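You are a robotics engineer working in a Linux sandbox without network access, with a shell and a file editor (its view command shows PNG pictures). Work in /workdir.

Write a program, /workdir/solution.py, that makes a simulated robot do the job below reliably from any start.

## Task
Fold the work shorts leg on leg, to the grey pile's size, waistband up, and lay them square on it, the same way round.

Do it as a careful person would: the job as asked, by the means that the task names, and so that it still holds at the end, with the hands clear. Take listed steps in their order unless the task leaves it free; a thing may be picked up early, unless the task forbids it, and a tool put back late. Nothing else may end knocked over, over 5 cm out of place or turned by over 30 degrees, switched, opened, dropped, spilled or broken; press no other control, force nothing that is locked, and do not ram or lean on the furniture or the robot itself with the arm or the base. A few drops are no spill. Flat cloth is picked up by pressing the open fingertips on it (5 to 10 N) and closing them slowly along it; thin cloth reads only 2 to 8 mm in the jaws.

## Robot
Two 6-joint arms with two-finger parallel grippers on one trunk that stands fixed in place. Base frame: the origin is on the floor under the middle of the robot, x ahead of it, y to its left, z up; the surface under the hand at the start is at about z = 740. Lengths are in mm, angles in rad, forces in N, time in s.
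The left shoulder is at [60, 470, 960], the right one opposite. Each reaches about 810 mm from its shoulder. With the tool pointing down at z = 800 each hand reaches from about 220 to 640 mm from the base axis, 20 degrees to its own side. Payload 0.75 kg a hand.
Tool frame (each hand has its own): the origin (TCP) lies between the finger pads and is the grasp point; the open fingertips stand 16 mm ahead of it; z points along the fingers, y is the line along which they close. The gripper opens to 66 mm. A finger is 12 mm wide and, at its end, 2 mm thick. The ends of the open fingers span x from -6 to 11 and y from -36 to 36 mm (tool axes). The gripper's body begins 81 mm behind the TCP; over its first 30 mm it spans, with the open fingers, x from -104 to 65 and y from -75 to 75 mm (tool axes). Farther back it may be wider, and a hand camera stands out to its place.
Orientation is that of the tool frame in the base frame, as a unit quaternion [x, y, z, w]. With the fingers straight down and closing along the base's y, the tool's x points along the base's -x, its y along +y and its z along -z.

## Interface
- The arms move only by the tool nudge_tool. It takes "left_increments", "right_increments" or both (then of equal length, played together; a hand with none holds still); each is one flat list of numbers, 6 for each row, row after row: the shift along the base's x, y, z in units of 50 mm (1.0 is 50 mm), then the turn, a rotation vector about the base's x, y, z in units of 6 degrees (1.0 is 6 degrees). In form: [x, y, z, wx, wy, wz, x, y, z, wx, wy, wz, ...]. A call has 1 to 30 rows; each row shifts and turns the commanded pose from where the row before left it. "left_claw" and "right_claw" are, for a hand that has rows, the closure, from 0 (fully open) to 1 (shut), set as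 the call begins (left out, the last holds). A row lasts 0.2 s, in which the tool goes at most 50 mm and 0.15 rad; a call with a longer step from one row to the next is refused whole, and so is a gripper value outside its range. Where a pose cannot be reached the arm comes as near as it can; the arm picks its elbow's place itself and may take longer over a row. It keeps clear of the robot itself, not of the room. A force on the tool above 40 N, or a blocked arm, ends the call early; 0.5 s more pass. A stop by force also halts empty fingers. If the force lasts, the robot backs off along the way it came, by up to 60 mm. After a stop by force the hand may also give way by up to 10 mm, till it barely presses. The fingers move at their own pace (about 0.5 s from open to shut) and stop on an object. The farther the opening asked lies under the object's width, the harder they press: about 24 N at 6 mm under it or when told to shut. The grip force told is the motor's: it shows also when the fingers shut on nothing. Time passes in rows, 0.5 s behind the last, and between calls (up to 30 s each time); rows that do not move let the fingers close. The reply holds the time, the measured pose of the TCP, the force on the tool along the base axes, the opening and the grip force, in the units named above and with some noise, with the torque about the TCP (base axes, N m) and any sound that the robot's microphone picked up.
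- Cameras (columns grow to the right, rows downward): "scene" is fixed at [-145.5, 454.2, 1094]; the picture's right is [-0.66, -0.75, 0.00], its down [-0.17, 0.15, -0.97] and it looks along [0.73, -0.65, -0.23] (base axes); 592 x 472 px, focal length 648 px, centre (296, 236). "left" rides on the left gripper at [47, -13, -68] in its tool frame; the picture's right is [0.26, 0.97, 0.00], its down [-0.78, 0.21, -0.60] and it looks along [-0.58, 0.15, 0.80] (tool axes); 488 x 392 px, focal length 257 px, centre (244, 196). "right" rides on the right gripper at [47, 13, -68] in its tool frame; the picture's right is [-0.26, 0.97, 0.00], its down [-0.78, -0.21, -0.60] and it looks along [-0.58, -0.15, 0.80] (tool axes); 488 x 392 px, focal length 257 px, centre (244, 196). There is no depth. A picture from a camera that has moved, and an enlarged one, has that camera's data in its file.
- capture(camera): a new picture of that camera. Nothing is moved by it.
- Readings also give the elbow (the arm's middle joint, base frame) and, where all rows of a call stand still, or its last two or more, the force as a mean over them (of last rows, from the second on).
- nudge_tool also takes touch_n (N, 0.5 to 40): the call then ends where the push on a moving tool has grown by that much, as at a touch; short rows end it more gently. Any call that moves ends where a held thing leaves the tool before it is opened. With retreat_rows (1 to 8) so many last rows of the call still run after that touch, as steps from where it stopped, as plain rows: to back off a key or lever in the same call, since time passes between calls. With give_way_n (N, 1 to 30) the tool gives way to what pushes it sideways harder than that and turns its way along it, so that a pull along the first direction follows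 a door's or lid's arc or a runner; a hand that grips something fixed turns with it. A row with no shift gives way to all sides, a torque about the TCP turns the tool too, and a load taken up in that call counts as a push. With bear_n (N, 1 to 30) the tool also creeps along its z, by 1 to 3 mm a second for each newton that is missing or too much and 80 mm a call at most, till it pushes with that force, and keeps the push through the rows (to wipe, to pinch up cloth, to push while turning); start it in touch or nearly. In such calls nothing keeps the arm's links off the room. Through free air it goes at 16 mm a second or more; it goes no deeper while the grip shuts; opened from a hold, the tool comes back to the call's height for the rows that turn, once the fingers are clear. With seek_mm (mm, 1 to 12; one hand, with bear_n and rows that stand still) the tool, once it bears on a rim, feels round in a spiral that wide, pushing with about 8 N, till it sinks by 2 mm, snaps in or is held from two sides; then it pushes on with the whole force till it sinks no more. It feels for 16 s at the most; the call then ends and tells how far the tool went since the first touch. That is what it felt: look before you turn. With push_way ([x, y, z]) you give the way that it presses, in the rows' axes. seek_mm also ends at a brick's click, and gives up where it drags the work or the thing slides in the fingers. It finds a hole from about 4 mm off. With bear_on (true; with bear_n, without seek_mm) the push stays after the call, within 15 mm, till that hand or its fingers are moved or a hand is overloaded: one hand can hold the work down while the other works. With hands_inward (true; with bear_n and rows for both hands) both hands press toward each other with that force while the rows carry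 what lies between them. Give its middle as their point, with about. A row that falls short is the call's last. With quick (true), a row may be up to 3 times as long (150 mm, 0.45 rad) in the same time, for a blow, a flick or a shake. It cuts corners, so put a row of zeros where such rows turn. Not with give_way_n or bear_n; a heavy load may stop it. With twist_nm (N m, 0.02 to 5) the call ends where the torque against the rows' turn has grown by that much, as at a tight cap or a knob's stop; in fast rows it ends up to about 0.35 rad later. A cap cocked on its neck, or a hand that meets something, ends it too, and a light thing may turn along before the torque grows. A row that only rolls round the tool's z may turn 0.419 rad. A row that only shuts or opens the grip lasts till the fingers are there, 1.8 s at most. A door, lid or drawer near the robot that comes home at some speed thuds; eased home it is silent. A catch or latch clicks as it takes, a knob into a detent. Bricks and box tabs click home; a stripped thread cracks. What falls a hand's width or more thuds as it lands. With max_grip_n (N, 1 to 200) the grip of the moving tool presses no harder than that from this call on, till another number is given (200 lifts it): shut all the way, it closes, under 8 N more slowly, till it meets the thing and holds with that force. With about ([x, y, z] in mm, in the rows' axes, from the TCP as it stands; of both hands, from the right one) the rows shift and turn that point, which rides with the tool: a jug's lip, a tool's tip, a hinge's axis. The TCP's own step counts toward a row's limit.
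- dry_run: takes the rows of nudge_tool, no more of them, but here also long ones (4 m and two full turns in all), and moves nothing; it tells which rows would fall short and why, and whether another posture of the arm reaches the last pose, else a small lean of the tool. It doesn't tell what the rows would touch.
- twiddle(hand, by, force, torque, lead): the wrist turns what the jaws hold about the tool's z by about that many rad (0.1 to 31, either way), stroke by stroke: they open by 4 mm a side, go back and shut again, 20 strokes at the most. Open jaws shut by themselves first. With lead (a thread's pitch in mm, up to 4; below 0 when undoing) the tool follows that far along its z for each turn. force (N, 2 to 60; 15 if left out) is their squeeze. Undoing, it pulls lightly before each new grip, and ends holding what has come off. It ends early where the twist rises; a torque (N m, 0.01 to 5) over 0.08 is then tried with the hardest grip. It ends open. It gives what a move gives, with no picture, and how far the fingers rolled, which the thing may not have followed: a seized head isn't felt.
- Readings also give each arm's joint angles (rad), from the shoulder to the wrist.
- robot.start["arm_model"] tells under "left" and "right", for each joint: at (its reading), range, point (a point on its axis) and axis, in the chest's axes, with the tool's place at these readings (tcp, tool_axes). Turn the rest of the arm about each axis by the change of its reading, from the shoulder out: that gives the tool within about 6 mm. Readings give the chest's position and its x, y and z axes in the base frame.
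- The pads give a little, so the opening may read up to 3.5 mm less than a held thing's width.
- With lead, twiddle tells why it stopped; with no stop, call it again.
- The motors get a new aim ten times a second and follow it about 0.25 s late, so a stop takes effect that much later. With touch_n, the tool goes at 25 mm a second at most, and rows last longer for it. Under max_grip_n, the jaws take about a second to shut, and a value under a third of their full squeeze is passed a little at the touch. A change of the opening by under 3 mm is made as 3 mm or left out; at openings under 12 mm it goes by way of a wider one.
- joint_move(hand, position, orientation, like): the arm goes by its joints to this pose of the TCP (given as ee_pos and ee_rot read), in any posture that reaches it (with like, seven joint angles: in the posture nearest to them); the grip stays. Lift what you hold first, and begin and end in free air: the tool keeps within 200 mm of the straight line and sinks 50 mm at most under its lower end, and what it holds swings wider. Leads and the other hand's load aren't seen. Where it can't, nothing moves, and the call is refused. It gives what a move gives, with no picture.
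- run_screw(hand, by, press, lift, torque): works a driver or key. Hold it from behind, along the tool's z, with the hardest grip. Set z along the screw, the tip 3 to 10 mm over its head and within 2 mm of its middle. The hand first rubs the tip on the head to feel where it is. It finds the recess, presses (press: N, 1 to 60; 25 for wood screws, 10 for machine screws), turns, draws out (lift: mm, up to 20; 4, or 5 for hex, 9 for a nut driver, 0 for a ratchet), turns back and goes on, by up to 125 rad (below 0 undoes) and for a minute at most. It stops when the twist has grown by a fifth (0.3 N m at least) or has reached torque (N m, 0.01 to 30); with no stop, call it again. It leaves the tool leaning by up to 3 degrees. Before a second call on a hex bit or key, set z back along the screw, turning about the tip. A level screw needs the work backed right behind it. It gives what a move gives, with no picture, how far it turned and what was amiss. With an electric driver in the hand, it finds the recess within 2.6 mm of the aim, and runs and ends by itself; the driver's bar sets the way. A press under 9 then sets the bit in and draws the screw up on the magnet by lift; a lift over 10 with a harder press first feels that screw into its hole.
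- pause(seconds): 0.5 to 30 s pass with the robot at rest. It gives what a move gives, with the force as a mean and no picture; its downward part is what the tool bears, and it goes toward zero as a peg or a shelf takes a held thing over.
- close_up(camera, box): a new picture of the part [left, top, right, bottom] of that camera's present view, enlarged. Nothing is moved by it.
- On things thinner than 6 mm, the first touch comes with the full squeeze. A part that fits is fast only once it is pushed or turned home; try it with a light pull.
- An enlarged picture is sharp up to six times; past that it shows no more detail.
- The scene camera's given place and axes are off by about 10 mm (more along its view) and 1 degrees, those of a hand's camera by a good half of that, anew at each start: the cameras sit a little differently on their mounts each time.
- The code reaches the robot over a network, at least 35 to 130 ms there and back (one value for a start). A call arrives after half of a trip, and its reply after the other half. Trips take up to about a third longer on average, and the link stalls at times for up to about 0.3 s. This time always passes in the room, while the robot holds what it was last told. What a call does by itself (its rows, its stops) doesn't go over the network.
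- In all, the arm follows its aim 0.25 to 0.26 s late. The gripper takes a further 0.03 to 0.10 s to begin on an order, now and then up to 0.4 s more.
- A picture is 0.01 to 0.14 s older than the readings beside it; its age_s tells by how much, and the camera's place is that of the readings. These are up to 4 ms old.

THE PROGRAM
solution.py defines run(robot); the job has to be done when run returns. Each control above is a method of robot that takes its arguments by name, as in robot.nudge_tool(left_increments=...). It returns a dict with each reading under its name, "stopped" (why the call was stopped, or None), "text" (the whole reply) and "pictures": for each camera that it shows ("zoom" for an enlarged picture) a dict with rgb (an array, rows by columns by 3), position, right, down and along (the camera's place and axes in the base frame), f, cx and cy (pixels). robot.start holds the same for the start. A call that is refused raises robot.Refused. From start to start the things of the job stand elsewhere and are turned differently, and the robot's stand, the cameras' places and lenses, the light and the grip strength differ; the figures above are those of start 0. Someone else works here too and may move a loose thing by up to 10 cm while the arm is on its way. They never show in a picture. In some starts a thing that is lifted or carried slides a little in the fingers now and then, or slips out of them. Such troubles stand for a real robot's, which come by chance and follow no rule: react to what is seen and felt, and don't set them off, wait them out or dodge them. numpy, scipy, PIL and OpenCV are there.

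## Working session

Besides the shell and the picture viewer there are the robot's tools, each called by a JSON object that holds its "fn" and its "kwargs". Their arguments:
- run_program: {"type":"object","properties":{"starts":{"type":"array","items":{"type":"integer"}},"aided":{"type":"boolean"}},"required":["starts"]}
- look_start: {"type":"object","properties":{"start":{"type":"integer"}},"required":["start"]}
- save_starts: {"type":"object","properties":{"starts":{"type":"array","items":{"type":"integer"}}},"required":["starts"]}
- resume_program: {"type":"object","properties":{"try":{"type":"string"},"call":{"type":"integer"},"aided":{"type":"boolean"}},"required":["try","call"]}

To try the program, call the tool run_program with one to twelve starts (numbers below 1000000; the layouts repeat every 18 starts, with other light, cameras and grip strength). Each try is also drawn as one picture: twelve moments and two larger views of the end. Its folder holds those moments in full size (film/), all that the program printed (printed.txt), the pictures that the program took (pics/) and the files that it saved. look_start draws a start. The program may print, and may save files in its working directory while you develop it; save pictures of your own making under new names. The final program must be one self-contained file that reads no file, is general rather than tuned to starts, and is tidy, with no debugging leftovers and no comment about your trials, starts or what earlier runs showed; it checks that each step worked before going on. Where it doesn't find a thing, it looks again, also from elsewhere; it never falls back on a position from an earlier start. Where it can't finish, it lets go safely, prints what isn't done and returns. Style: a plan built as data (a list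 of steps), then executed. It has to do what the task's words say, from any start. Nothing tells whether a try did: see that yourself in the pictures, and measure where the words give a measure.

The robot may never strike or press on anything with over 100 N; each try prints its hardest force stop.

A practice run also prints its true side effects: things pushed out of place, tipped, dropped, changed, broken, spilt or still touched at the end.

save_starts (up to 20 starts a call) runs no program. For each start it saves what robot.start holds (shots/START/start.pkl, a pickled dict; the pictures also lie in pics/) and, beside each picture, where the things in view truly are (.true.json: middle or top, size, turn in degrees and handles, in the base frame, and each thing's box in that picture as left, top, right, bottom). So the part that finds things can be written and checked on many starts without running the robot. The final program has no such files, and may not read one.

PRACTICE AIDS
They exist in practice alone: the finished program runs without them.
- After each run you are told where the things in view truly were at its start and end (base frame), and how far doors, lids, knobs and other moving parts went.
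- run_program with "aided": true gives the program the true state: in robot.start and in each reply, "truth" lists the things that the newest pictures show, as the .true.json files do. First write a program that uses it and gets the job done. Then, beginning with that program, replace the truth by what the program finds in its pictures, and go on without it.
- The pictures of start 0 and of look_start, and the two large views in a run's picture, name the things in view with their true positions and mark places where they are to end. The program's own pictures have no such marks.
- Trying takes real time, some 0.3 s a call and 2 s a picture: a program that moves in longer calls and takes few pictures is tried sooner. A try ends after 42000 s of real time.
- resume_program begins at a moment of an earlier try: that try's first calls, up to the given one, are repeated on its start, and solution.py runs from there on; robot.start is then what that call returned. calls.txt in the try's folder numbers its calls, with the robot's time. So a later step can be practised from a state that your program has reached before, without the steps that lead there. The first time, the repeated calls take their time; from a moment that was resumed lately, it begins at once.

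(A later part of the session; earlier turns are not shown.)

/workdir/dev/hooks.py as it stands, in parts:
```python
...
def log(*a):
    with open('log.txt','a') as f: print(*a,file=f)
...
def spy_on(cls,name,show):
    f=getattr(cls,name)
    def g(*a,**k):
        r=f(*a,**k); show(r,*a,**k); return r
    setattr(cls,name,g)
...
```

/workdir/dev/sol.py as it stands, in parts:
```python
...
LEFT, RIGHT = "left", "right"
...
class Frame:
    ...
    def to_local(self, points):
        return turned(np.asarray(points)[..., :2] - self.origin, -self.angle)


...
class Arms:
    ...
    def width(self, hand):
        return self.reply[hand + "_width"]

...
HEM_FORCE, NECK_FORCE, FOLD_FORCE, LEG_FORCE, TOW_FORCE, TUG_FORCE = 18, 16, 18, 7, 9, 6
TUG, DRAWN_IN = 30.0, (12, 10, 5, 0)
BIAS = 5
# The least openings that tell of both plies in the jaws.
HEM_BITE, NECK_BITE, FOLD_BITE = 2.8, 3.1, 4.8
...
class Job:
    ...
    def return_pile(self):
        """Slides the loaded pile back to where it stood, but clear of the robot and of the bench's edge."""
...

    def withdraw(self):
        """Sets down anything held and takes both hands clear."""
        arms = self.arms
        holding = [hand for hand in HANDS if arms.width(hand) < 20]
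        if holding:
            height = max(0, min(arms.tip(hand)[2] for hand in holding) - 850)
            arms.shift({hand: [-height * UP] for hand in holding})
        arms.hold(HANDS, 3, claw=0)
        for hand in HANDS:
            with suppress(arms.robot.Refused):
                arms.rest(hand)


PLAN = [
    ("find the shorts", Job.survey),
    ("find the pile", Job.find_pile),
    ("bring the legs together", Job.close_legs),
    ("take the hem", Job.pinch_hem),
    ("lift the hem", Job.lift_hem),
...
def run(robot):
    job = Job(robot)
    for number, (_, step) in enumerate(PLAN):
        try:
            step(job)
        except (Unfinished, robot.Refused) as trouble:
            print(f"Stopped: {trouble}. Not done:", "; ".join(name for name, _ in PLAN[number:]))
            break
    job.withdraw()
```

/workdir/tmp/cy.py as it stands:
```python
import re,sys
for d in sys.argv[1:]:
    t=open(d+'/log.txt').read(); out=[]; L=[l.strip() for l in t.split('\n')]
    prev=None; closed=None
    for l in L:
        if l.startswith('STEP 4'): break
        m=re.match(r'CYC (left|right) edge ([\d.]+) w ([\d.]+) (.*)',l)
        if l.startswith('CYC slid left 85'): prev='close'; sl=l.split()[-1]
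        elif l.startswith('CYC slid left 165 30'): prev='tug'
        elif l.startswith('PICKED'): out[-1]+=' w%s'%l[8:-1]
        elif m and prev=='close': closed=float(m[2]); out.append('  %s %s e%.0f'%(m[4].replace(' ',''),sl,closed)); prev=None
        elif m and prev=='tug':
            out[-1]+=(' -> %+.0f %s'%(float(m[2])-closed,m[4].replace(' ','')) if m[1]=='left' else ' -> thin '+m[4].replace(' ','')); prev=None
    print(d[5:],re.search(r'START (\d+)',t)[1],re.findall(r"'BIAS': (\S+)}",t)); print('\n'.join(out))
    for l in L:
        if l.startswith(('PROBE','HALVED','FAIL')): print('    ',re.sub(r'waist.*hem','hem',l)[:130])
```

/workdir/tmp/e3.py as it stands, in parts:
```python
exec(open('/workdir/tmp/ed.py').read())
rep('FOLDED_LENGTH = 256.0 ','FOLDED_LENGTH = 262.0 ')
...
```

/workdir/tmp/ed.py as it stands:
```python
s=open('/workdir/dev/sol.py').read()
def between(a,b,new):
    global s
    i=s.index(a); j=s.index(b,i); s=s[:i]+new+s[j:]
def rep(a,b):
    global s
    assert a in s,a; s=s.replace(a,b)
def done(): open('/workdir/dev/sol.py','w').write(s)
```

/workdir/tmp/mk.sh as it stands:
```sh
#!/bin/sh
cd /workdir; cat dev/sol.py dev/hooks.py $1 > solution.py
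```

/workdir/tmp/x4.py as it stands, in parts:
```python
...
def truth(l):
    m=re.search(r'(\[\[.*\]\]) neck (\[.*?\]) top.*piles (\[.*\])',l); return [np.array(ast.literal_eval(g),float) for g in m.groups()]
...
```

{"fn": "run_program", "kwargs": {"starts": [198,200,202,204,205,207,208,210,211,212,214,215], "aided": true}}

```text
start 198: the program ran to its end; ended at 316 s after 221 calls; force stops 0; side effects: none; picture: runs/055_start198/film.png
truly, at the start (base frame, mm): work shorts middle [423.0, 0.0, 743.0], its own corners (two of the hem, then the upper outer ends) [[185.0, -317.0, 746.0], [185.0, 317.0, 746.0], [665.0, 198.0, 747.0], [664.0, -195.0, 750.0]], the middle of its top edge [665.0, 0.0, 743.0], 100% lying open; scrap tray middle [280.0, -420.0, 756.0], turned -90.0 degrees; new gear middle [500.0, -530.0, 765.0], turned -70.0 degrees
truly, at the end (base frame, mm): work shorts middle [446.0, 62.0, 746.0], its own corners (two of the hem, then the upper outer ends) [[395.0, -225.0, 764.0], [393.0, -208.0, 741.0], [628.0, 202.0, 741.0], [655.0, 192.0, 769.0]], the middle of its top edge [509.0, 323.0, 764.0], 50% lying open; folded shorts middle [407.0, 490.0, 764.0], turned -92.0 degrees; folded shorts middle [401.0, 496.0, 748.0], turned -95.0 degrees

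start 200: the program ran to its end; ended at 238 s after 160 calls; force stops 0; side effects: none; picture: runs/055_start200/film.png
truly, at the start (base frame, mm): work shorts middle [423.0, 0.0, 743.0], its own corners (two of the hem, then the upper outer ends) [[185.0, -317.0, 746.0], [185.0, 317.0, 746.0], [665.0, 198.0, 747.0], [664.0, -195.0, 750.0]], the middle of its top edge [665.0, 0.0, 743.0], 100% lying open; scrap tray middle [280.0, -420.0, 756.0], turned -90.0 degrees; new gear middle [500.0, -530.0, 765.0], turned -70.0 degrees; worn gear middle [305.0, -560.0, 782.0], turned -90.0 degrees; ratchet cover middle [305.0, -573.0, 780.0], turned -90.0 degrees
truly, at the end (base frame, mm): work shorts middle [444.0, 54.0, 746.0], its own corners (two of the hem, then the upper outer ends) [[392.0, -231.0, 755.0], [382.0, -227.0, 742.0], [653.0, 171.0, 742.0], [654.0, 182.0, 762.0]], the middle of its top edge [527.0, 318.0, 746.0], 49% lying open; folded shorts middle [434.0, 474.0, 764.0], turned -89.0 degrees; folded shorts middle [428.0, 479.0, 748.0], turned -92.0 degrees

start 202: the program ran to its end; ended at 353 s after 221 calls; force stops 0; side effects: none; picture: runs/055_start202/film.png
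truly, at the start (base frame, mm): work shorts middle [473.0, 50.0, 743.0], its own corners (two of the hem, then the upper outer ends) [[235.0, -267.0, 746.0], [235.0, 367.0, 746.0], [715.0, 248.0, 747.0], [714.0, -145.0, 750.0]], the middle of its top edge [715.0, 50.0, 743.0], 100% lying open; scrap tray middle [330.0, -370.0, 756.0], turned -90.0 degrees; folded shorts middle [501.0, 531.0, 764.0], turned -90.0 degrees
truly, at the end (base frame, mm): work shorts middle [436.0, 73.0, 746.0], its own corners (two of the hem, then the upper outer ends) [[370.0, -205.0, 757.0], [401.0, -202.0, 742.0], [638.0, 195.0, 742.0], [651.0, 195.0, 754.0]], the middle of its top edge [516.0, 335.0, 759.0], 50% lying open; folded shorts middle [501.0, 531.0, 764.0], turned -90.0 degrees; folded shorts middle [495.0, 536.0, 748.0], turned -92.0 degrees

start 204: the program ran to its end; ended at 336 s after 216 calls; force stops 0; side effects: none; picture: runs/055_start204/film.png
truly, at the start (base frame, mm): work shorts middle [423.0, 100.0, 743.0], its own corners (two of the hem, then the upper outer ends) [[185.0, -217.0, 746.0], [185.0, 417.0, 746.0], [665.0, 298.0, 747.0], [664.0, -95.0, 750.0]], the middle of its top edge [665.0, 100.0, 743.0], 100% lying open; scrap tray middle [280.0, -320.0, 756.0], turned -90.0 degrees
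truly, at the end (base frame, mm): work shorts middle [443.0, 86.0, 747.0], its own corners (two of the hem, then the upper outer ends) [[373.0, -192.0, 759.0], [382.0, -178.0, 741.0], [630.0, 218.0, 741.0], [651.0, 203.0, 769.0]], the middle of its top edge [527.0, 346.0, 762.0], 48% lying open; folded shorts middle [335.0, 610.0, 764.0], turned -88.0 degrees; folded shorts middle [329.0, 616.0, 748.0], turned -91.0 degrees

start 205: the program ran to its end; ended at 246 s after 164 calls; force stops 0; side effects: none; picture: runs/055_start205/film.png
truly, at the start (base frame, mm): work shorts middle [473.0, -50.0, 743.0], its own corners (two of the hem, then the upper outer ends) [[235.0, -367.0, 746.0], [235.0, 267.0, 746.0], [715.0, 148.0, 747.0], [714.0, -245.0, 750.0]], the middle of its top edge [715.0, -50.0, 743.0], 100% lying open; scrap tray middle [330.0, -470.0, 756.0], turned -90.0 degrees; folded shorts middle [415.0, 436.0, 764.0], turned -84.0 degrees; folded shorts middle [408.0, 441.0, 748.0], turned -86.0 degrees
truly, at the end (base frame, mm): work shorts middle [438.0, 43.0, 745.0], its own corners (two of the hem, then the upper outer ends) [[386.0, -241.0, 755.0], [374.0, -232.0, 742.0], [649.0, 164.0, 743.0], [651.0, 169.0, 757.0]], the middle of its top edge [516.0, 305.0, 755.0], 51% lying open; folded shorts middle [415.0, 436.0, 764.0], turned -84.0 degrees; folded shorts middle [408.0, 441.0, 748.0], turned -86.0 degrees; scrap tray middle [330.0, -470.0, 756.0], turned -90.0 degrees

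start 207: the program ran to its end; ended at 335 s after 221 calls; force stops 0; side effects: none; picture: runs/055_start207/film.png
truly, at the start (base frame, mm): work shorts middle [473.0, -50.0, 743.0], its own corners (two of the hem, then the upper outer ends) [[235.0, -367.0, 746.0], [235.0, 267.0, 746.0], [715.0, 148.0, 747.0], [714.0, -245.0, 750.0]], the middle of its top edge [715.0, -50.0, 743.0], 100% lying open; scrap tray middle [330.0, -470.0, 756.0], turned -90.0 degrees
truly, at the end (base frame, mm): work shorts middle [438.0, 38.0, 746.0], its own corners (two of the hem, then the upper outer ends) [[386.0, -244.0, 755.0], [370.0, -240.0, 743.0], [647.0, 152.0, 743.0], [645.0, 174.0, 760.0]], the middle of its top edge [518.0, 298.0, 748.0], 49% lying open; folded shorts middle [381.0, 453.0, 764.0], turned -88.0 degrees; folded shorts middle [375.0, 458.0, 748.0], turned -91.0 degrees

start 208: the program ran to its end; ended at 241 s after 159 calls; force stops 0; side effects: none; picture: runs/055_start208/film.png
truly, at the start (base frame, mm): work shorts middle [423.0, 0.0, 743.0], its own corners (two of the hem, then the upper outer ends) [[185.0, -317.0, 746.0], [185.0, 317.0, 746.0], [665.0, 198.0, 747.0], [664.0, -195.0, 750.0]], the middle of its top edge [665.0, 0.0, 743.0], 100% lying open; folded shorts middle [370.0, 495.0, 764.0], turned -94.0 degrees; folded shorts middle [364.0, 501.0, 748.0], turned -97.0 degrees; scrap tray middle [280.0, -420.0, 756.0], turned -90.0 degrees
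truly, at the end (base frame, mm): work shorts middle [451.0, 72.0, 746.0], its own corners (two of the hem, then the upper outer ends) [[377.0, -209.0, 752.0], [399.0, -211.0, 742.0], [661.0, 192.0, 741.0], [658.0, 195.0, 763.0]], the middle of its top edge [531.0, 335.0, 748.0], 49% lying open; folded shorts middle [370.0, 495.0, 764.0], turned -94.0 degrees; folded shorts middle [364.0, 501.0, 748.0], turned -97.0 degrees

start 210: the program ran to its end; ended at 231 s after 157 calls; force stops 0; side effects: none; picture: runs/055_start210/film.png
truly, at the start (base frame, mm): work shorts middle [423.0, -50.0, 743.0], its own corners (two of the hem, then the upper outer ends) [[185.0, -367.0, 746.0], [185.0, 267.0, 746.0], [665.0, 148.0, 747.0], [664.0, -245.0, 750.0]], the middle of its top edge [665.0, -50.0, 743.0], 100% lying open; scrap tray middle [280.0, -470.0, 756.0], turned -90.0 degrees; folded shorts middle [374.0, 437.0, 764.0], turned -93.0 degrees; folded shorts middle [368.0, 443.0, 748.0], turned -96.0 degrees
truly, at the end (base frame, mm): work shorts middle [448.0, 62.0, 746.0], its own corners (two of the hem, then the upper outer ends) [[409.0, -223.0, 750.0], [377.0, -184.0, 741.0], [652.0, 177.0, 743.0], [653.0, 203.0, 757.0]], the middle of its top edge [525.0, 326.0, 745.0], 49% lying open; folded shorts middle [374.0, 437.0, 764.0], turned -93.0 degrees; folded shorts middle [368.0, 443.0, 748.0], turned -96.0 degrees

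start 211: the program ran to its end; ended at 246 s after 160 calls; force stops 0; side effects: none; picture: runs/055_start211/film.png
truly, at the start (base frame, mm): work shorts middle [423.0, 0.0, 743.0], its own corners (two of the hem, then the upper outer ends) [[185.0, -317.0, 746.0], [185.0, 317.0, 746.0], [665.0, 198.0, 747.0], [664.0, -195.0, 750.0]], the middle of its top edge [665.0, 0.0, 743.0], 100% lying open; folded shorts middle [336.0, 491.0, 764.0], turned -88.0 degrees; folded shorts middle [329.0, 496.0, 748.0], turned -91.0 degrees; scrap tray middle [280.0, -420.0, 756.0], turned -90.0 degrees
truly, at the end (base frame, mm): work shorts middle [440.0, 68.0, 746.0], its own corners (two of the hem, then the upper outer ends) [[408.0, -217.0, 764.0], [393.0, -210.0, 741.0], [638.0, 197.0, 742.0], [638.0, 209.0, 769.0]], the middle of its top edge [506.0, 336.0, 747.0], 48% lying open; folded shorts middle [336.0, 491.0, 764.0], turned -88.0 degrees; folded shorts middle [329.0, 496.0, 748.0], turned -91.0 degrees

start 212: the program ran to its end; ended at 243 s after 161 calls; force stops 0; side effects: none; picture: runs/055_start212/film.png
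truly, at the start (base frame, mm): work shorts middle [473.0, -50.0, 743.0], its own corners (two of the hem, then the upper outer ends) [[235.0, -367.0, 746.0], [235.0, 267.0, 746.0], [715.0, 148.0, 747.0], [714.0, -245.0, 750.0]], the middle of its top edge [715.0, -50.0, 743.0], 100% lying open; scrap tray middle [330.0, -470.0, 756.0], turned -90.0 degrees; worn gear middle [355.0, -610.0, 782.0], turned -90.0 degrees
truly, at the end (base frame, mm): work shorts middle [445.0, 55.0, 746.0], its own corners (two of the hem, then the upper outer ends) [[392.0, -227.0, 767.0], [395.0, -224.0, 741.0], [651.0, 180.0, 742.0], [646.0, 185.0, 763.0]], the middle of its top edge [521.0, 321.0, 753.0], 48% lying open; folded shorts middle [398.0, 431.0, 764.0], turned -86.0 degrees; folded shorts middle [392.0, 436.0, 748.0], turned -88.0 degrees; scrap tray middle [330.0, -470.0, 756.0], turned -90.0 degrees

start 214: the program ran to its end; ended at 233 s after 159 calls; force stops 0; side effects: none; picture: runs/055_start214/film.png
truly, at the start (base frame, mm): work shorts middle [473.0, -50.0, 743.0], its own corners (two of the hem, then the upper outer ends) [[235.0, -367.0, 746.0], [235.0, 267.0, 746.0], [715.0, 148.0, 747.0], [714.0, -245.0, 750.0]], the middle of its top edge [715.0, -50.0, 743.0], 100% lying open; scrap tray middle [330.0, -470.0, 756.0], turned -90.0 degrees; folded shorts middle [422.0, 450.0, 764.0], turned -87.0 degrees; folded shorts middle [416.0, 455.0, 748.0], turned -90.0 degrees
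truly, at the end (base frame, mm): work shorts middle [448.0, 49.0, 746.0], its own corners (two of the hem, then the upper outer ends) [[400.0, -236.0, 757.0], [399.0, -229.0, 741.0], [650.0, 176.0, 742.0], [656.0, 178.0, 763.0]], the middle of its top edge [519.0, 316.0, 752.0], 49% lying open; folded shorts middle [422.0, 450.0, 764.0], turned -87.0 degrees; folded shorts middle [416.0, 455.0, 748.0], turned -90.0 degrees

start 215: the program ran to its end; ended at 234 s after 157 calls; force stops 0; side effects: none; picture: runs/055_start215/film.png
truly, at the start (base frame, mm): work shorts middle [473.0, 50.0, 743.0], its own corners (two of the hem, then the upper outer ends) [[235.0, -267.0, 746.0], [235.0, 367.0, 746.0], [715.0, 248.0, 747.0], [714.0, -145.0, 750.0]], the middle of its top edge [715.0, 50.0, 743.0], 100% lying open; scrap tray middle [330.0, -370.0, 756.0], turned -90.0 degrees; worn gear middle [355.0, -510.0, 782.0], turned -90.0 degrees; ratchet cover middle [355.0, -523.0, 780.0], turned -90.0 degrees; new gear middle [550.0, -480.0, 765.0], turned -70.0 degrees
truly, at the end (base frame, mm): work shorts middle [439.0, 80.0, 746.0], its own corners (two of the hem, then the upper outer ends) [[388.0, -202.0, 753.0], [400.0, -208.0, 742.0], [640.0, 208.0, 742.0], [648.0, 207.0, 760.0]], the middle of its top edge [513.0, 347.0, 751.0], 50% lying open; folded shorts middle [422.0, 536.0, 764.0], turned -89.0 degrees; folded shorts middle [415.0, 541.0, 748.0], turned -91.0 degrees; scrap tray middle [330.0, -370.0, 756.0], turned -90.0 degrees
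```

```bash
cd /workdir && cp dev/sol.py dev/sol_055.py; python3 tmp/cy.py runs/055_*; grep -h "CYC gap" runs/055_*/log.txt | tr -s ' ' | tr '\n' ';'
```

```text
055_start198 16 ['5']
  [[-4,-320],[-38,236]] -67 e246 w3.5 -> -15 [[-28,-266],[-55,204]]
  [[-13,-304],[-45,212]] -78 e235 w3.5 -> -6 [[-36,-252],[-60,197]]
  [[-15,-304],[-53,213]] -65 e238 w3.8 -> -11 [[-31,-270],[-68,191]]
     PROBE hang     hem [-96, 9, -238] [-60, 45, -252] span 402 w 5.1 3.5
     HALVED (187,2,43.8) [[-7, -308], [4, -294], [457, -161], [469, -187]] neck [455.   9.] top 774.0
055_start200 7 ['5']
  [[5,-315],[-39,241]] -66 e246 w3.9 -> -19 [[-20,-262],[-55,207]]
  [[4,-310],[-48,212]] -74 e230 w6.2 -> -14 [[-17,-268],[-66,188]]
     PROBE hang     hem [-51, -42, -246] [-73, -22, -248] span 400 w 6.5 3.7
     HALVED (177,-6,41.6) [[11, -311], [7, -302], [473, -184], [481, -177]] neck [477.   9.] top 766.0
055_start202 0 ['5']
  [[-2,-315],[-43,241]] -66 e246 w8.0 -> -13 [[-30,-261],[-61,214]]
  [[-8,-307],[-60,212]] -75 e233 w6.3 -> -9 [[-26,-274],[-72,195]]
  [[-12,-307],[-68,199]] -83 e227 w3.8 -> -19 [[-31,-261],[-83,169]]
     PROBE hang     hem [-82, -21, -224] [-54, -9, -251] span 395 w 4.8 3.8
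     HALVED (174,12,42.2) [[-1, -292], [24, -311], [466, -176], [476, -185]] neck [470.   9.] top 768.0
055_start204 11 ['5']
  [[-9,-318],[-33,241]] -66 e248 w3.3 -> -14 [[-30,-261],[-45,211]]
  [[-12,-310],[-44,212]] -68 e233 w3.3 -> -9 [[-33,-254],[-52,195]]
  [[-13,-307],[-46,194]] -80 e222 w4.8 -> -21 [[-31,-266],[-58,168]]
     PROBE hang     hem [-84, 11, -227] [-34, 26, -246] span 404 w 4.8 4.8
     HALVED (183,32,43.0) [[-14, -294], [3, -290], [454, -169], [459, -194]] neck [466.  -5.] top 774.0
055_start205 10 ['5']
  [[-3,-316],[-43,240]] -66 e245 w3.6 -> -14 [[-29,-263],[-55,210]]
  [[-7,-309],[-56,200]] -91 e223 w4.0 -> -21 [[-30,-258],[-78,165]]
     PROBE hang     hem [-32, -48, -240] [-67, -28, -229] span 400 w 5.0 4.0
     HALVED (178,-12,41.8) [[2, -310], [-1, -295], [468, -183], [473, -180]] neck [463.  11.] top 763.0
055_start207 16 ['5']
  [[-2,-316],[-37,239]] -67 e246 w7.1 -> -16 [[-25,-262],[-54,209]]
  [[-7,-310],[-50,207]] -84 e230 w7.4 -> -9 [[-31,-260],[-62,189]]
  [[-14,-301],[-53,195]] -91 e224 w5.9 -> -23 [[-31,-260],[-76,159]]
     PROBE hang     hem [-38, -67, -233] [-65, -55, -228] span 380 w 5.0 5.6
     HALVED (175,-25,43.2) [[4, -304], [-5, -290], [465, -194], [479, -176]] neck [471.   1.] top 770.0
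055_start208 11 ['5']
  [[1,-317],[-33,240]] -67 e247 w3.4 -> -22 [[-22,-266],[-52,203]]
  [[-2,-309],[-50,194]] -86 e221 w3.9 -> -11 [[-27,-263],[-68,173]]
     PROBE hang     hem [-58, 5, -230] [-44, 17, -253] span 399 w 4.7 3.9
     HALVED (181,14,42.2) [[-4, -297], [11, -313], [475, -191], [475, -186]] neck [475.   3.] top 769.0
055_start210 7 ['5']
  [[4,-318],[-37,237]] -67 e243 w7.2 -> -18 [[-23,-265],[-56,203]]
  [[-4,-303],[-46,216]] -75 e235 w6.5 -> -21 [[-27,-262],[-69,178]]
     PROBE hang     hem [-55, 13, -251] [-28, 36, -245] span 403 w 4.9 5.9
     HALVED (182,-9,45.4) [[7, -312], [13, -262], [463, -204], [482, -186]] neck [480.  -9.] top 769.0
055_start211 0 ['5']
  [[1,-318],[-44,238]] -66 e247 w3.4 -> -16 [[-23,-265],[-52,205]]
  [[-6,-305],[-51,201]] -86 e227 w3.7 -> -22 [[-29,-258],[-69,166]]
     PROBE hang     hem [-50, -54, -227] [-77, -20, -226] span 398 w 5.1 3.7
     HALVED (183,-8,45.9) [[6, -307], [0, -291], [463, -184], [472, -176]] neck [471.   7.] top 772.0
055_start212 16 ['5']
  [[-1,-315],[-41,237]] -68 e242 w8.0 -> -16 [[-26,-263],[-57,207]]
  [[-11,-298],[-50,206]] -83 e228 w3.8 -> -14 [[-29,-256],[-69,181]]
     PROBE hang     hem [-44, -50, -232] [-75, -7, -239] span 399 w 4.9 3.8
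     HALVED (183,-17,44.2) [[4, -296], [8, -296], [473, -184], [473, -177]] neck [478.   8.] top 774.0
055_start214 7 ['5']
  [[5,-316],[-41,234]] -68 e242 w3.6 -> -18 [[-21,-265],[-58,201]]
  [[0,-307],[-52,199]] -89 e223 w3.2 -> -17 [[-20,-266],[-70,171]]
     PROBE hang     hem [-71, -5, -221] [-28, 31, -248] span 402 w 4.8 3.2
     HALVED (180,-20,44.4) [[6, -308], [11, -303], [473, -189], [479, -191]] neck [478.   3.] top 771.0
055_start215 5 ['5']
  [[-1,-317],[-49,237]] -67 e245 w3.6 -> -17 [[-32,-257],[-66,203]]
  [[-7,-314],[-64,201]] -84 e229 w3.6 -> -20 [[-33,-266],[-83,171]]
     PROBE hang     hem [-50, -32, -233] [-68, -11, -251] span 398 w 5.0 3.6
     HALVED (173,19,42.8) [[8, -308], [13, -321], [471, -179], [476, -185]] neck [473.   9.] top 767.0
 CYC gap [-34. 36.] [[-13, -304], [-15, 295]]; CYC gap [-35. 25.] [[-15, -304], [-25, 285]]; CYC gap [-44. 25.] [[4, -310], [-22, 290]]; CYC gap [-43. 27.] [[-8, -307], [-28, 294]]; CYC gap [-49. 29.] [[-12, -307], [-34, 291]]; CYC gap [-38. 25.] [[-12, -310], [-10, 284]]; CYC gap [-46. 28.] [[-13, -307], [-14, 281]]; CYC gap [-40. 41.] [[-7, -309], [-22, 306]]; CYC gap [-40. 36.] [[-7, -310], [-16, 300]]; CYC gap [-43. 38.] [[-14, -301], [-20, 295]]; CYC gap [-45. 36.] [[-3, -309], [-18, 289]]; CYC gap [-32. 38.] [[-4, -303], [-17, 294]]; CYC gap [-42. 39.] [[-6, -305], [-17, 296]]; CYC gap [-41. 36.] [[-11, -299], [-18, 298]]; CYC gap [-47. 34.] [[0, -307], [-18, 300]]; CYC gap [-48. 29.] [[-7, -314], [-28, 292]];
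```

```bash
cd /workdir && cat > tmp/p1.py <<'EOF'
exec(open('/workdir/tmp/ed.py').read())
rep('''TUG, DRAWN_IN = 30.0, (12, 10, 5, 0)
BIAS = 5
''','''TUG, DRAWN_IN = 30.0, (10, 7, 4, 0)
BIAS = 5
''')
rep('''    def withdraw(self):''','''    def give_up(self):
        """Lets go of the shorts and, if the pile has been moved, slides it back."""
        if self.pile is not self.home:
            self.withdraw()
            with suppress(Unfinished, self.arms.robot.Refused):
                self.return_pile()

    def withdraw(self):''')
rep('''name for name, _ in PLAN[number:]))
            break''','''name for name, _ in PLAN[number:]))
            job.give_up()
            break''')
done()
EOF
python3 tmp/p1.py
cat > tmp/e_full.py <<'EOF'
def corners(self):
    t=CUR['spy'].truth['work shorts']; return np.rint(self.shorts.to_local(np.array(t['own_corners'][:2]))).astype(int).tolist()
spy_on(Job,'outer_edge',lambda r,s,h:log('   CYC',h,'edge %.1f'%r,'w',s.arms.width(RIGHT),corners(s)))
spy_on(Job,'slide_leg',lambda r,s,h,y,d,*a,**k:log('   CYC slid',h,85 if d[1]<0 and h==LEFT else round(y),round(d[1]),r and round(r)))
VARIANTS={k:dict(BIAS=5) for k in range(18)}
EOF
tmp/mk.sh tmp/e_full.py; python3 dev/mock2.py 1 4 6 7 12 2>&1 | grep -v "right table\|hands near"; cat tmp/fin.py
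```

```text
start 1
  time 312 calls 181
   BERTH (393,475,3.1) (399,147,2.0)
start 4
  call 153: right platform [267.7 146.8 811.8]
  time 308 calls 178
   BERTH (501,531,0.0) (424,202,-18.0)
start 6
  time 336 calls 195
   BERTH (335,609,2.1) (389,134,8.0)
start 7
  time 304 calls 178
   BERTH (415,435,6.0) (411,167,-6.0)
start 12
  time 310 calls 179
   BERTH (374,436,-3.0) (389,134,8.0)
"""fin.py RUNDIR...: last view of every stack + final numbers"""
import sys,re,ast; sys.path.insert(0,'/workdir/tmp')
from pv import *
ims=[]
for d in sys.argv[1:]:
    L=open(d+'/log.txt').read(); R=[c for c in caps(d) if c['cam']=='left' and c['step'] in('inspect_stack','return_pile') and pileframe(c)]
    if not R: print(d,'incomplete',re.findall('FAIL.*',L)); continue
    c=R[-1]; P=pileframe(c); t=T(c,'work shorts')[0]; p=P.to_local(np.array(t['corners']+t['own_corners']+[t['neck']])); lo,hi=p.min(0),p.max(0)
    h=np.array(ast.literal_eval(re.search(r'piles (\[\(.*\])',L).group(1))); e=np.array(ast.literal_eval(re.findall(r'piles (\[\(.*\])',L)[-1]))
    bad=[n for n,ok in (('x-',-154<=lo[0]<=-114),('x+',114<=hi[0]<=154),('y-',-173.5<=lo[1]<=-133.5),('y+',133.5<=hi[1]<=173.5),('len',abs(hi[0]-lo[0]-278)<=25),('wid',abs(hi[1]-lo[1]-317)<=25)) if not ok]
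    print(d[5:],'x %.0f %.0f y %.0f %.0f size %.0f %.0f top %.0f'%(lo[0],hi[0],lo[1],hi[1],*(hi-lo),t['top_z']),'pile moved',(e-h[:len(e)]).tolist() if len(h)>=len(e) else (e[0]-h[0]).tolist(),'rear %.0f'%rearmost(P),bad,re.findall('FAIL.*',L),open(d+'/printed.txt').read().strip()[:80])
    ims.append(top(c,P,788,(-185,185,-200,200),1.0))
save(ims,4)
```

{"fn": "run_program", "kwargs": {"starts": [216,217,219,220,221,222,223,224,228,229,232,233], "aided": true}}

```text
start 216: the program ran to its end; ended at 340 s after 204 calls; force stops 0; side effects: none; picture: runs/056_start216/film.png
truly, at the start (base frame, mm): work shorts middle [423.0, 0.0, 743.0], its own corners (two of the hem, then the upper outer ends) [[185.0, -317.0, 746.0], [185.0, 317.0, 746.0], [665.0, 198.0, 747.0], [664.0, -195.0, 750.0]], the middle of its top edge [665.0, 0.0, 743.0], 100% lying open; scrap tray middle [280.0, -420.0, 756.0], turned -90.0 degrees; new gear middle [500.0, -530.0, 765.0], turned -70.0 degrees
truly, at the end (base frame, mm): work shorts middle [398.0, 520.0, 783.0], its own corners (two of the hem, then the upper outer ends) [[471.0, 341.0, 774.0], [537.0, 407.0, 784.0], [560.0, 511.0, 776.0], [555.0, 480.0, 786.0]], the middle of its top edge [514.0, 668.0, 802.0], 32% lying open; folded shorts middle [418.0, 485.0, 764.0], turned -79.0 degrees; scrap tray middle [280.0, -420.0, 756.0], turned -90.0 degrees; folded shorts middle [412.0, 483.0, 748.0], turned -79.0 degrees; worn gear middle [305.0, -560.0, 782.0], turned -90.0 degrees; ratchet cover middle [305.0, -573.0, 780.0], turned -90.0 degrees; worn pawl middle [305.0, -592.0, 778.0], turned -90.0 degrees; new gear middle [500.0, -530.0, 765.0], turned -70.0 degrees; new pawl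 middle [469.0, -619.0, 761.0], turned -55.0 degrees

start 217: the program ran to its end; ended at 316 s after 202 calls; force stops 0; side effects: none; picture: runs/056_start217/film.png
truly, at the start (base frame, mm): work shorts middle [423.0, 0.0, 743.0], its own corners (two of the hem, then the upper outer ends) [[185.0, -317.0, 746.0], [185.0, 317.0, 746.0], [665.0, 198.0, 747.0], [664.0, -195.0, 750.0]], the middle of its top edge [665.0, 0.0, 743.0], 100% lying open; scrap tray middle [280.0, -420.0, 756.0], turned -90.0 degrees
truly, at the end (base frame, mm): work shorts middle [376.0, 480.0, 783.0], its own corners (two of the hem, then the upper outer ends) [[466.0, 319.0, 776.0], [510.0, 371.0, 779.0], [530.0, 461.0, 773.0], [528.0, 438.0, 785.0]], the middle of its top edge [495.0, 627.0, 796.0], 31% lying open; folded shorts middle [395.0, 465.0, 764.0], turned -76.0 degrees; scrap tray middle [280.0, -420.0, 756.0], turned -90.0 degrees; folded shorts middle [389.0, 463.0, 748.0], turned -76.0 degrees; worn gear middle [305.0, -560.0, 782.0], turned -90.0 degrees; ratchet cover middle [305.0, -573.0, 780.0], turned -90.0 degrees; worn pawl middle [305.0, -592.0, 778.0], turned -90.0 degrees; new gear middle [500.0, -530.0, 765.0], turned -70.0 degrees

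start 219: the program ran to its end; ended at 318 s after 200 calls; force stops 0; side effects: none; picture: runs/056_start219/film.png
truly, at the start (base frame, mm): work shorts middle [423.0, 50.0, 743.0], its own corners (two of the hem, then the upper outer ends) [[185.0, -267.0, 746.0], [185.0, 367.0, 746.0], [665.0, 248.0, 747.0], [664.0, -145.0, 750.0]], the middle of its top edge [665.0, 50.0, 743.0], 100% lying open
truly, at the end (base frame, mm): work shorts middle [355.0, 558.0, 782.0], its own corners (two of the hem, then the upper outer ends) [[430.0, 388.0, 777.0], [443.0, 411.0, 792.0], [508.0, 533.0, 766.0], [501.0, 496.0, 791.0]], the middle of its top edge [495.0, 692.0, 789.0], 31% lying open; folded shorts middle [364.0, 538.0, 764.0], turned -86.0 degrees; worn gear middle [305.0, -510.0, 782.0], turned -90.0 degrees; ratchet cover middle [305.0, -523.0, 780.0], turned -90.0 degrees; scrap tray middle [280.0, -370.0, 756.0], turned -90.0 degrees; folded shorts middle [359.0, 537.0, 748.0], turned -86.0 degrees; worn pawl middle [305.0, -542.0, 778.0], turned -90.0 degrees; new gear middle [500.0, -480.0, 765.0], turned -70.0 degrees; new pawl middle [469.0, -569.0, 761.0], turned -55.0 degrees; leaflet middle [709.0, -570.0, 873.0], turned -90.0 degrees

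start 220: the program ran to its end; ended at 351 s after 213 calls; force stops 0; side effects: none; picture: runs/056_start220/film.png
truly, at the start (base frame, mm): work shorts middle [473.0, 50.0, 743.0], its own corners (two of the hem, then the upper outer ends) [[235.0, -267.0, 746.0], [235.0, 367.0, 746.0], [715.0, 248.0, 747.0], [714.0, -145.0, 750.0]], the middle of its top edge [715.0, 50.0, 743.0], 100% lying open; scrap tray middle [330.0, -370.0, 756.0], turned -90.0 degrees
truly, at the end (base frame, mm): work shorts middle [483.0, 560.0, 783.0], its own corners (two of the hem, then the upper outer ends) [[562.0, 384.0, 770.0], [599.0, 433.0, 782.0], [641.0, 552.0, 772.0], [650.0, 544.0, 791.0]], the middle of its top edge [595.0, 730.0, 782.0], 31% lying open; worn gear middle [355.0, -510.0, 782.0], turned -90.0 degrees; ratchet cover middle [355.0, -523.0, 780.0], turned -90.0 degrees; scrap tray middle [330.0, -370.0, 756.0], turned -90.0 degrees; worn pawl middle [355.0, -542.0, 778.0], turned -90.0 degrees; folded shorts middle [503.0, 545.0, 764.0], turned -74.0 degrees; folded shorts middle [497.0, 543.0, 748.0], turned -74.0 degrees; new gear middle [550.0, -480.0, 765.0], turned -70.0 degrees; new pawl middle [519.0, -569.0, 761.0], turned -55.0 degrees

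start 221: the program ran to its end; ended at 339 s after 206 calls; force stops 0; side effects: none; picture: runs/056_start221/film.png
truly, at the start (base frame, mm): work shorts middle [473.0, 50.0, 743.0], its own corners (two of the hem, then the upper outer ends) [[235.0, -267.0, 746.0], [235.0, 367.0, 746.0], [715.0, 248.0, 747.0], [714.0, -145.0, 750.0]], the middle of its top edge [715.0, 50.0, 743.0], 100% lying open; scrap tray middle [330.0, -370.0, 756.0], turned -90.0 degrees
truly, at the end (base frame, mm): work shorts middle [375.0, 559.0, 783.0], its own corners (two of the hem, then the upper outer ends) [[481.0, 400.0, 775.0], [515.0, 464.0, 784.0], [533.0, 564.0, 775.0], [532.0, 558.0, 790.0]], the middle of its top edge [458.0, 739.0, 789.0], 31% lying open; worn gear middle [355.0, -510.0, 782.0], turned -90.0 degrees; ratchet cover middle [355.0, -523.0, 780.0], turned -90.0 degrees; scrap tray middle [330.0, -370.0, 756.0], turned -90.0 degrees; folded shorts middle [398.0, 544.0, 764.0], turned -72.0 degrees; worn pawl middle [355.0, -542.0, 778.0], turned -90.0 degrees; folded shorts middle [393.0, 541.0, 748.0], turned -72.0 degrees; new gear middle [550.0, -480.0, 765.0], turned -70.0 degrees; new pawl middle [519.0, -569.0, 761.0], turned -55.0 degrees

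start 222: the program ran to its end; ended at 376 s after 237 calls; force stops 0; side effects: none; picture: runs/056_start222/film.png
truly, at the start (base frame, mm): work shorts middle [423.0, 100.0, 743.0], its own corners (two of the hem, then the upper outer ends) [[185.0, -217.0, 746.0], [185.0, 417.0, 746.0], [665.0, 298.0, 747.0], [664.0, -95.0, 750.0]], the middle of its top edge [665.0, 100.0, 743.0], 100% lying open; scrap tray middle [280.0, -320.0, 756.0], turned -90.0 degrees
truly, at the end (base frame, mm): work shorts middle [349.0, 619.0, 783.0], its own corners (two of the hem, then the upper outer ends) [[381.0, 449.0, 772.0], [434.0, 472.0, 787.0], [490.0, 552.0, 771.0], [494.0, 545.0, 800.0]], the middle of its top edge [510.0, 739.0, 787.0], 31% lying open; ratchet cover middle [305.0, -473.0, 780.0], turned -90.0 degrees; worn gear middle [305.0, -460.0, 782.0], turned -90.0 degrees; worn pawl middle [305.0, -492.0, 778.0], turned -90.0 degrees; scrap tray middle [280.0, -320.0, 756.0], turned -90.0 degrees; folded shorts middle [365.0, 609.0, 764.0], turned -91.0 degrees; new gear middle [500.0, -430.0, 765.0], turned -70.0 degrees; new pawl middle [469.0, -519.0, 761.0], turned -55.0 degrees; leaflet middle [716.0, -536.0, 873.0], turned -91.0 degrees

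start 223: the program ran to its end; ended at 312 s after 200 calls; force stops 0; side effects: none; picture: runs/056_start223/film.png
truly, at the start (base frame, mm): work shorts middle [473.0, -50.0, 743.0], its own corners (two of the hem, then the upper outer ends) [[235.0, -367.0, 746.0], [235.0, 267.0, 746.0], [715.0, 148.0, 747.0], [714.0, -245.0, 750.0]], the middle of its top edge [715.0, -50.0, 743.0], 100% lying open; scrap tray middle [330.0, -470.0, 756.0], turned -90.0 degrees
truly, at the end (base frame, mm): work shorts middle [414.0, 450.0, 783.0], its own corners (two of the hem, then the upper outer ends) [[505.0, 286.0, 773.0], [545.0, 319.0, 780.0], [549.0, 411.0, 773.0], [563.0, 422.0, 799.0]], the middle of its top edge [528.0, 608.0, 778.0], 30% lying open; folded shorts middle [431.0, 430.0, 764.0], turned -79.0 degrees; scrap tray middle [330.0, -470.0, 756.0], turned -90.0 degrees; folded shorts middle [424.0, 428.0, 748.0], turned -79.0 degrees; worn gear middle [355.0, -610.0, 782.0], turned -90.0 degrees; ratchet cover middle [355.0, -623.0, 780.0], turned -90.0 degrees; worn pawl middle [355.0, -642.0, 778.0], turned -90.0 degrees; new gear middle [550.0, -580.0, 765.0], turned -70.0 degrees; new pawl middle [519.0, -669.0, 761.0], turned -55.0 degrees

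start 224: the program ran to its end; ended at 324 s after 199 calls; force stops 0; side effects: none; picture: runs/056_start224/film.png
truly, at the start (base frame, mm): work shorts middle [423.0, 0.0, 743.0], its own corners (two of the hem, then the upper outer ends) [[185.0, -317.0, 746.0], [185.0, 317.0, 746.0], [665.0, 198.0, 747.0], [664.0, -195.0, 750.0]], the middle of its top edge [665.0, 0.0, 743.0], 100% lying open; scrap tray middle [280.0, -420.0, 756.0], turned -90.0 degrees; folded shorts middle [341.0, 487.0, 764.0], turned -87.0 degrees
truly, at the end (base frame, mm): work shorts middle [352.0, 497.0, 785.0], its own corners (two of the hem, then the upper outer ends) [[424.0, 339.0, 773.0], [471.0, 365.0, 780.0], [496.0, 467.0, 773.0], [510.0, 464.0, 794.0]], the middle of its top edge [473.0, 653.0, 789.0], 30% lying open; folded shorts middle [374.0, 488.0, 764.0], turned -77.0 degrees; scrap tray middle [280.0, -420.0, 756.0], turned -90.0 degrees; folded shorts middle [370.0, 486.0, 748.0], turned -77.0 degrees; worn gear middle [305.0, -560.0, 782.0], turned -90.0 degrees; ratchet cover middle [305.0, -573.0, 780.0], turned -90.0 degrees; worn pawl middle [305.0, -592.0, 778.0], turned -90.0 degrees; new gear middle [500.0, -530.0, 765.0], turned -70.0 degrees

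start 228: the program ran to its end; ended at 325 s after 196 calls; force stops 0; side effects: none; picture: runs/056_start228/film.png
truly, at the start (base frame, mm): work shorts middle [423.0, -50.0, 743.0], its own corners (two of the hem, then the upper outer ends) [[185.0, -367.0, 746.0], [185.0, 267.0, 746.0], [665.0, 148.0, 747.0], [664.0, -245.0, 750.0]], the middle of its top edge [665.0, -50.0, 743.0], 100% lying open; scrap tray middle [280.0, -470.0, 756.0], turned -90.0 degrees; folded shorts middle [374.0, 437.0, 764.0], turned -93.0 degrees; new gear middle [500.0, -580.0, 765.0], turned -70.0 degrees
truly, at the end (base frame, mm): work shorts middle [361.0, 458.0, 783.0], its own corners (two of the hem, then the upper outer ends) [[422.0, 277.0, 768.0], [496.0, 346.0, 784.0], [515.0, 426.0, 774.0], [524.0, 447.0, 793.0]], the middle of its top edge [477.0, 619.0, 775.0], 32% lying open; folded shorts middle [381.0, 438.0, 764.0], turned -78.0 degrees; folded shorts middle [378.0, 436.0, 748.0], turned -79.0 degrees; scrap tray middle [280.0, -470.0, 756.0], turned -90.0 degrees; worn gear middle [305.0, -610.0, 782.0], turned -90.0 degrees; ratchet cover middle [305.0, -623.0, 780.0], turned -90.0 degrees; worn pawl middle [305.0, -642.0, 778.0], turned -90.0 degrees; new gear middle [500.0, -580.0, 765.0], turned -70.0 degrees; new pawl middle [469.0, -669.0, 761.0], turned -55.0 degrees

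start 229: the program ran to its end; ended at 320 s after 211 calls; force stops 0; side effects: none; picture: runs/056_start229/film.png
truly, at the start (base frame, mm): work shorts middle [423.0, 0.0, 743.0], its own corners (two of the hem, then the upper outer ends) [[185.0, -317.0, 746.0], [185.0, 317.0, 746.0], [665.0, 198.0, 747.0], [664.0, -195.0, 750.0]], the middle of its top edge [665.0, 0.0, 743.0], 100% lying open; folded shorts middle [336.0, 491.0, 764.0], turned -88.0 degrees; scrap tray middle [280.0, -420.0, 756.0], turned -90.0 degrees
truly, at the end (base frame, mm): work shorts middle [341.0, 512.0, 783.0], its own corners (two of the hem, then the upper outer ends) [[404.0, 341.0, 775.0], [475.0, 394.0, 777.0], [489.0, 470.0, 773.0], [493.0, 480.0, 801.0]], the middle of its top edge [464.0, 664.0, 779.0], 31% lying open; folded shorts middle [358.0, 486.0, 764.0], turned -81.0 degrees; folded shorts middle [353.0, 485.0, 748.0], turned -81.0 degrees; scrap tray middle [280.0, -420.0, 756.0], turned -90.0 degrees; worn gear middle [305.0, -560.0, 782.0], turned -90.0 degrees; ratchet cover middle [305.0, -573.0, 780.0], turned -90.0 degrees; worn pawl middle [305.0, -592.0, 778.0], turned -90.0 degrees; new gear middle [500.0, -530.0, 765.0], turned -70.0 degrees; new pawl middle [469.0, -619.0, 761.0], turned -55.0 degrees

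start 232: the program ran to its end; ended at 330 s after 204 calls; force stops 0; side effects: none; picture: runs/056_start232/film.png
truly, at the start (base frame, mm): work shorts middle [473.0, -50.0, 743.0], its own corners (two of the hem, then the upper outer ends) [[235.0, -367.0, 746.0], [235.0, 267.0, 746.0], [715.0, 148.0, 747.0], [714.0, -245.0, 750.0]], the middle of its top edge [715.0, -50.0, 743.0], 100% lying open; scrap tray middle [330.0, -470.0, 756.0], turned -90.0 degrees; worn gear middle [355.0, -610.0, 782.0], turned -90.0 degrees
truly, at the end (base frame, mm): work shorts middle [425.0, 490.0, 782.0], its own corners (two of the hem, then the upper outer ends) [[501.0, 319.0, 776.0], [533.0, 348.0, 786.0], [595.0, 470.0, 774.0], [582.0, 458.0, 791.0]], the middle of its top edge [548.0, 649.0, 795.0], 32% lying open; folded shorts middle [443.0, 463.0, 764.0], turned -78.0 degrees; scrap tray middle [330.0, -470.0, 756.0], turned -90.0 degrees; folded shorts middle [437.0, 461.0, 748.0], turned -79.0 degrees; worn gear middle [355.0, -610.0, 782.0], turned -90.0 degrees; ratchet cover middle [355.0, -623.0, 780.0], turned -90.0 degrees; worn pawl middle [355.0, -642.0, 778.0], turned -90.0 degrees; new gear middle [550.0, -580.0, 765.0], turned -70.0 degrees; new pawl middle [519.0, -669.0, 761.0], turned -55.0 degrees

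start 233: the program ran to its end; ended at 312 s after 203 calls; force stops 0; side effects: none; picture: runs/056_start233/film.png
truly, at the start (base frame, mm): work shorts middle [473.0, 50.0, 743.0], its own corners (two of the hem, then the upper outer ends) [[235.0, -267.0, 746.0], [235.0, 367.0, 746.0], [715.0, 248.0, 747.0], [714.0, -145.0, 750.0]], the middle of its top edge [715.0, 50.0, 743.0], 100% lying open; scrap tray middle [330.0, -370.0, 756.0], turned -90.0 degrees; folded shorts middle [422.0, 536.0, 764.0], turned -89.0 degrees
truly, at the end (base frame, mm): work shorts middle [406.0, 575.0, 782.0], its own corners (two of the hem, then the upper outer ends) [[513.0, 416.0, 781.0], [542.0, 449.0, 782.0], [562.0, 561.0, 776.0], [564.0, 564.0, 793.0]], the middle of its top edge [506.0, 749.0, 778.0], 31% lying open; worn gear middle [355.0, -510.0, 782.0], turned -90.0 degrees; ratchet cover middle [355.0, -523.0, 780.0], turned -90.0 degrees; scrap tray middle [330.0, -370.0, 756.0], turned -90.0 degrees; worn pawl middle [355.0, -542.0, 778.0], turned -90.0 degrees; folded shorts middle [424.0, 548.0, 764.0], turned -76.0 degrees; folded shorts middle [419.0, 545.0, 748.0], turned -76.0 degrees; new gear middle [550.0, -480.0, 765.0], turned -70.0 degrees; new pawl middle [519.0, -569.0, 761.0], turned -55.0 degrees
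```

```bash
cd /workdir && cp dev/sol.py dev/sol_056.py; python3 tmp/fin.py runs/056_*; python3 tmp/cy.py runs/056_* | grep -v "PROBE\|HALVED" | paste -s | tr -s ' \t' | sed 's/056_/\n/g'
```

```text
056_start216 x -135 144 y -151 167 size 280 319 top 810 pile moved [[11.0, -5.0, 13.0], [11.0, -13.0, 16.0]] rear 251 [] [] 
056_start217 x -135 136 y -159 153 size 271 312 top 811 pile moved [[2.0, -10.0, 11.0], [2.0, -17.0, 14.0]] rear 222 [] [] 
056_start219 x -138 143 y -154 148 size 282 302 top 805 pile moved [[11.0, -1.0, 8.0], [11.0, -8.0, 11.0]] rear 214 [] [] 
056_start220 x -127 141 y -171 153 size 268 324 top 818 pile moved [[2.0, 14.0, 16.0], [2.0, 7.0, 18.0]] rear 326 [] [] 
056_start221 x -141 135 y -163 167 size 275 330 top 807 pile moved [[-5.0, 14.0, 15.0], [-3.0, 6.0, 17.0]] rear 217 [] [] 
056_start222 x -147 143 y -160 143 size 289 303 top 813 pile moved [[30.0, -1.0, -3.0], [31.0, -7.0, 0.0]] rear 223 [] [] 
056_start223 x -126 129 y -155 158 size 255 313 top 814 pile moved [[16.0, -6.0, 5.0], [16.0, -13.0, 7.0]] rear 264 [] [] 
056_start224 x -140 134 y -156 155 size 274 311 top 810 pile moved [[33.0, 1.0, 10.0], [36.0, -7.0, 12.0]] rear 203 [] [] 
056_start228 x -145 142 y -166 160 size 286 326 top 812 pile moved [[7.0, 1.0, 15.0], [10.0, -7.0, 17.0]] rear 212 [] [] 
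056_start229 x -132 133 y -150 162 size 265 313 top 817 pile moved [[22.0, -5.0, 7.0], [24.0, -11.0, 10.0]] rear 196 [] [] 
056_start232 x -130 150 y -153 168 size 280 321 top 809 pile moved [[21.0, 13.0, 9.0], [21.0, 6.0, 11.0]] rear 274 [] [] 
056_start233 x -134 140 y -150 175 size 274 325 top 813 pile moved [[2.0, 12.0, 13.0], [4.0, 4.0, 15.0]] rear 251 ['y+'] [] 

start216 15 ['5']	 [[-5,-320],[-39,234]] -68 e244 w3.6 -> -18 [[-29,-268],[-58,203]]	
start217 12 ['5']	 [[1,-318],[-33,239]] -67 e246 w3.8 -> -15 [[-21,-265],[-51,206]]	
start219 5 ['5']	 [[4,-316],[-35,238]] -69 e244 w3.3 -> -13 [[-24,-262],[-46,211]]	
start220 11 ['5']	 [[-2,-315],[-42,242]] -65 e247 w3.5 -> -15 [[-35,-257],[-58,209]]	
start221 3 ['5']	 [[6,-318],[-39,232]] -71 e242 w3.8 -> -12 [[-26,-258],[-53,207]]	
start222 11 ['5']	 [[-8,-318],[-34,240]] -66 e248 w3.4 -> -14 [[-30,-261],[-47,211]]	
start223 2 ['5']	 [[-4,-315],[-43,237]] -69 e243 w3.4 -> -12 [[-28,-261],[-60,206]]	
start224 15 ['5']	 [[-6,-315],[-39,242]] -66 e245 w3.4 -> -18 [[-30,-265],[-52,208]]	
start228 2 ['5']	 [[3,-317],[-35,237]] -68 e244 w6.1 -> -24 [[-14,-267],[-56,191]]	
start229 5 ['5']	 [[0,-318],[-44,240]] -66 e248 w3.6 -> -16 [[-23,-268],[-61,203]]	
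start232 2 ['5']	 [[3,-315],[-39,236]] -69 e241 w4.0 -> -19 [[-24,-263],[-59,202]]	
start233 0 ['5']	 [[2,-318],[-43,240]] -65 e248 w3.8 -> -20 [[-28,-260],[-62,203]]
```

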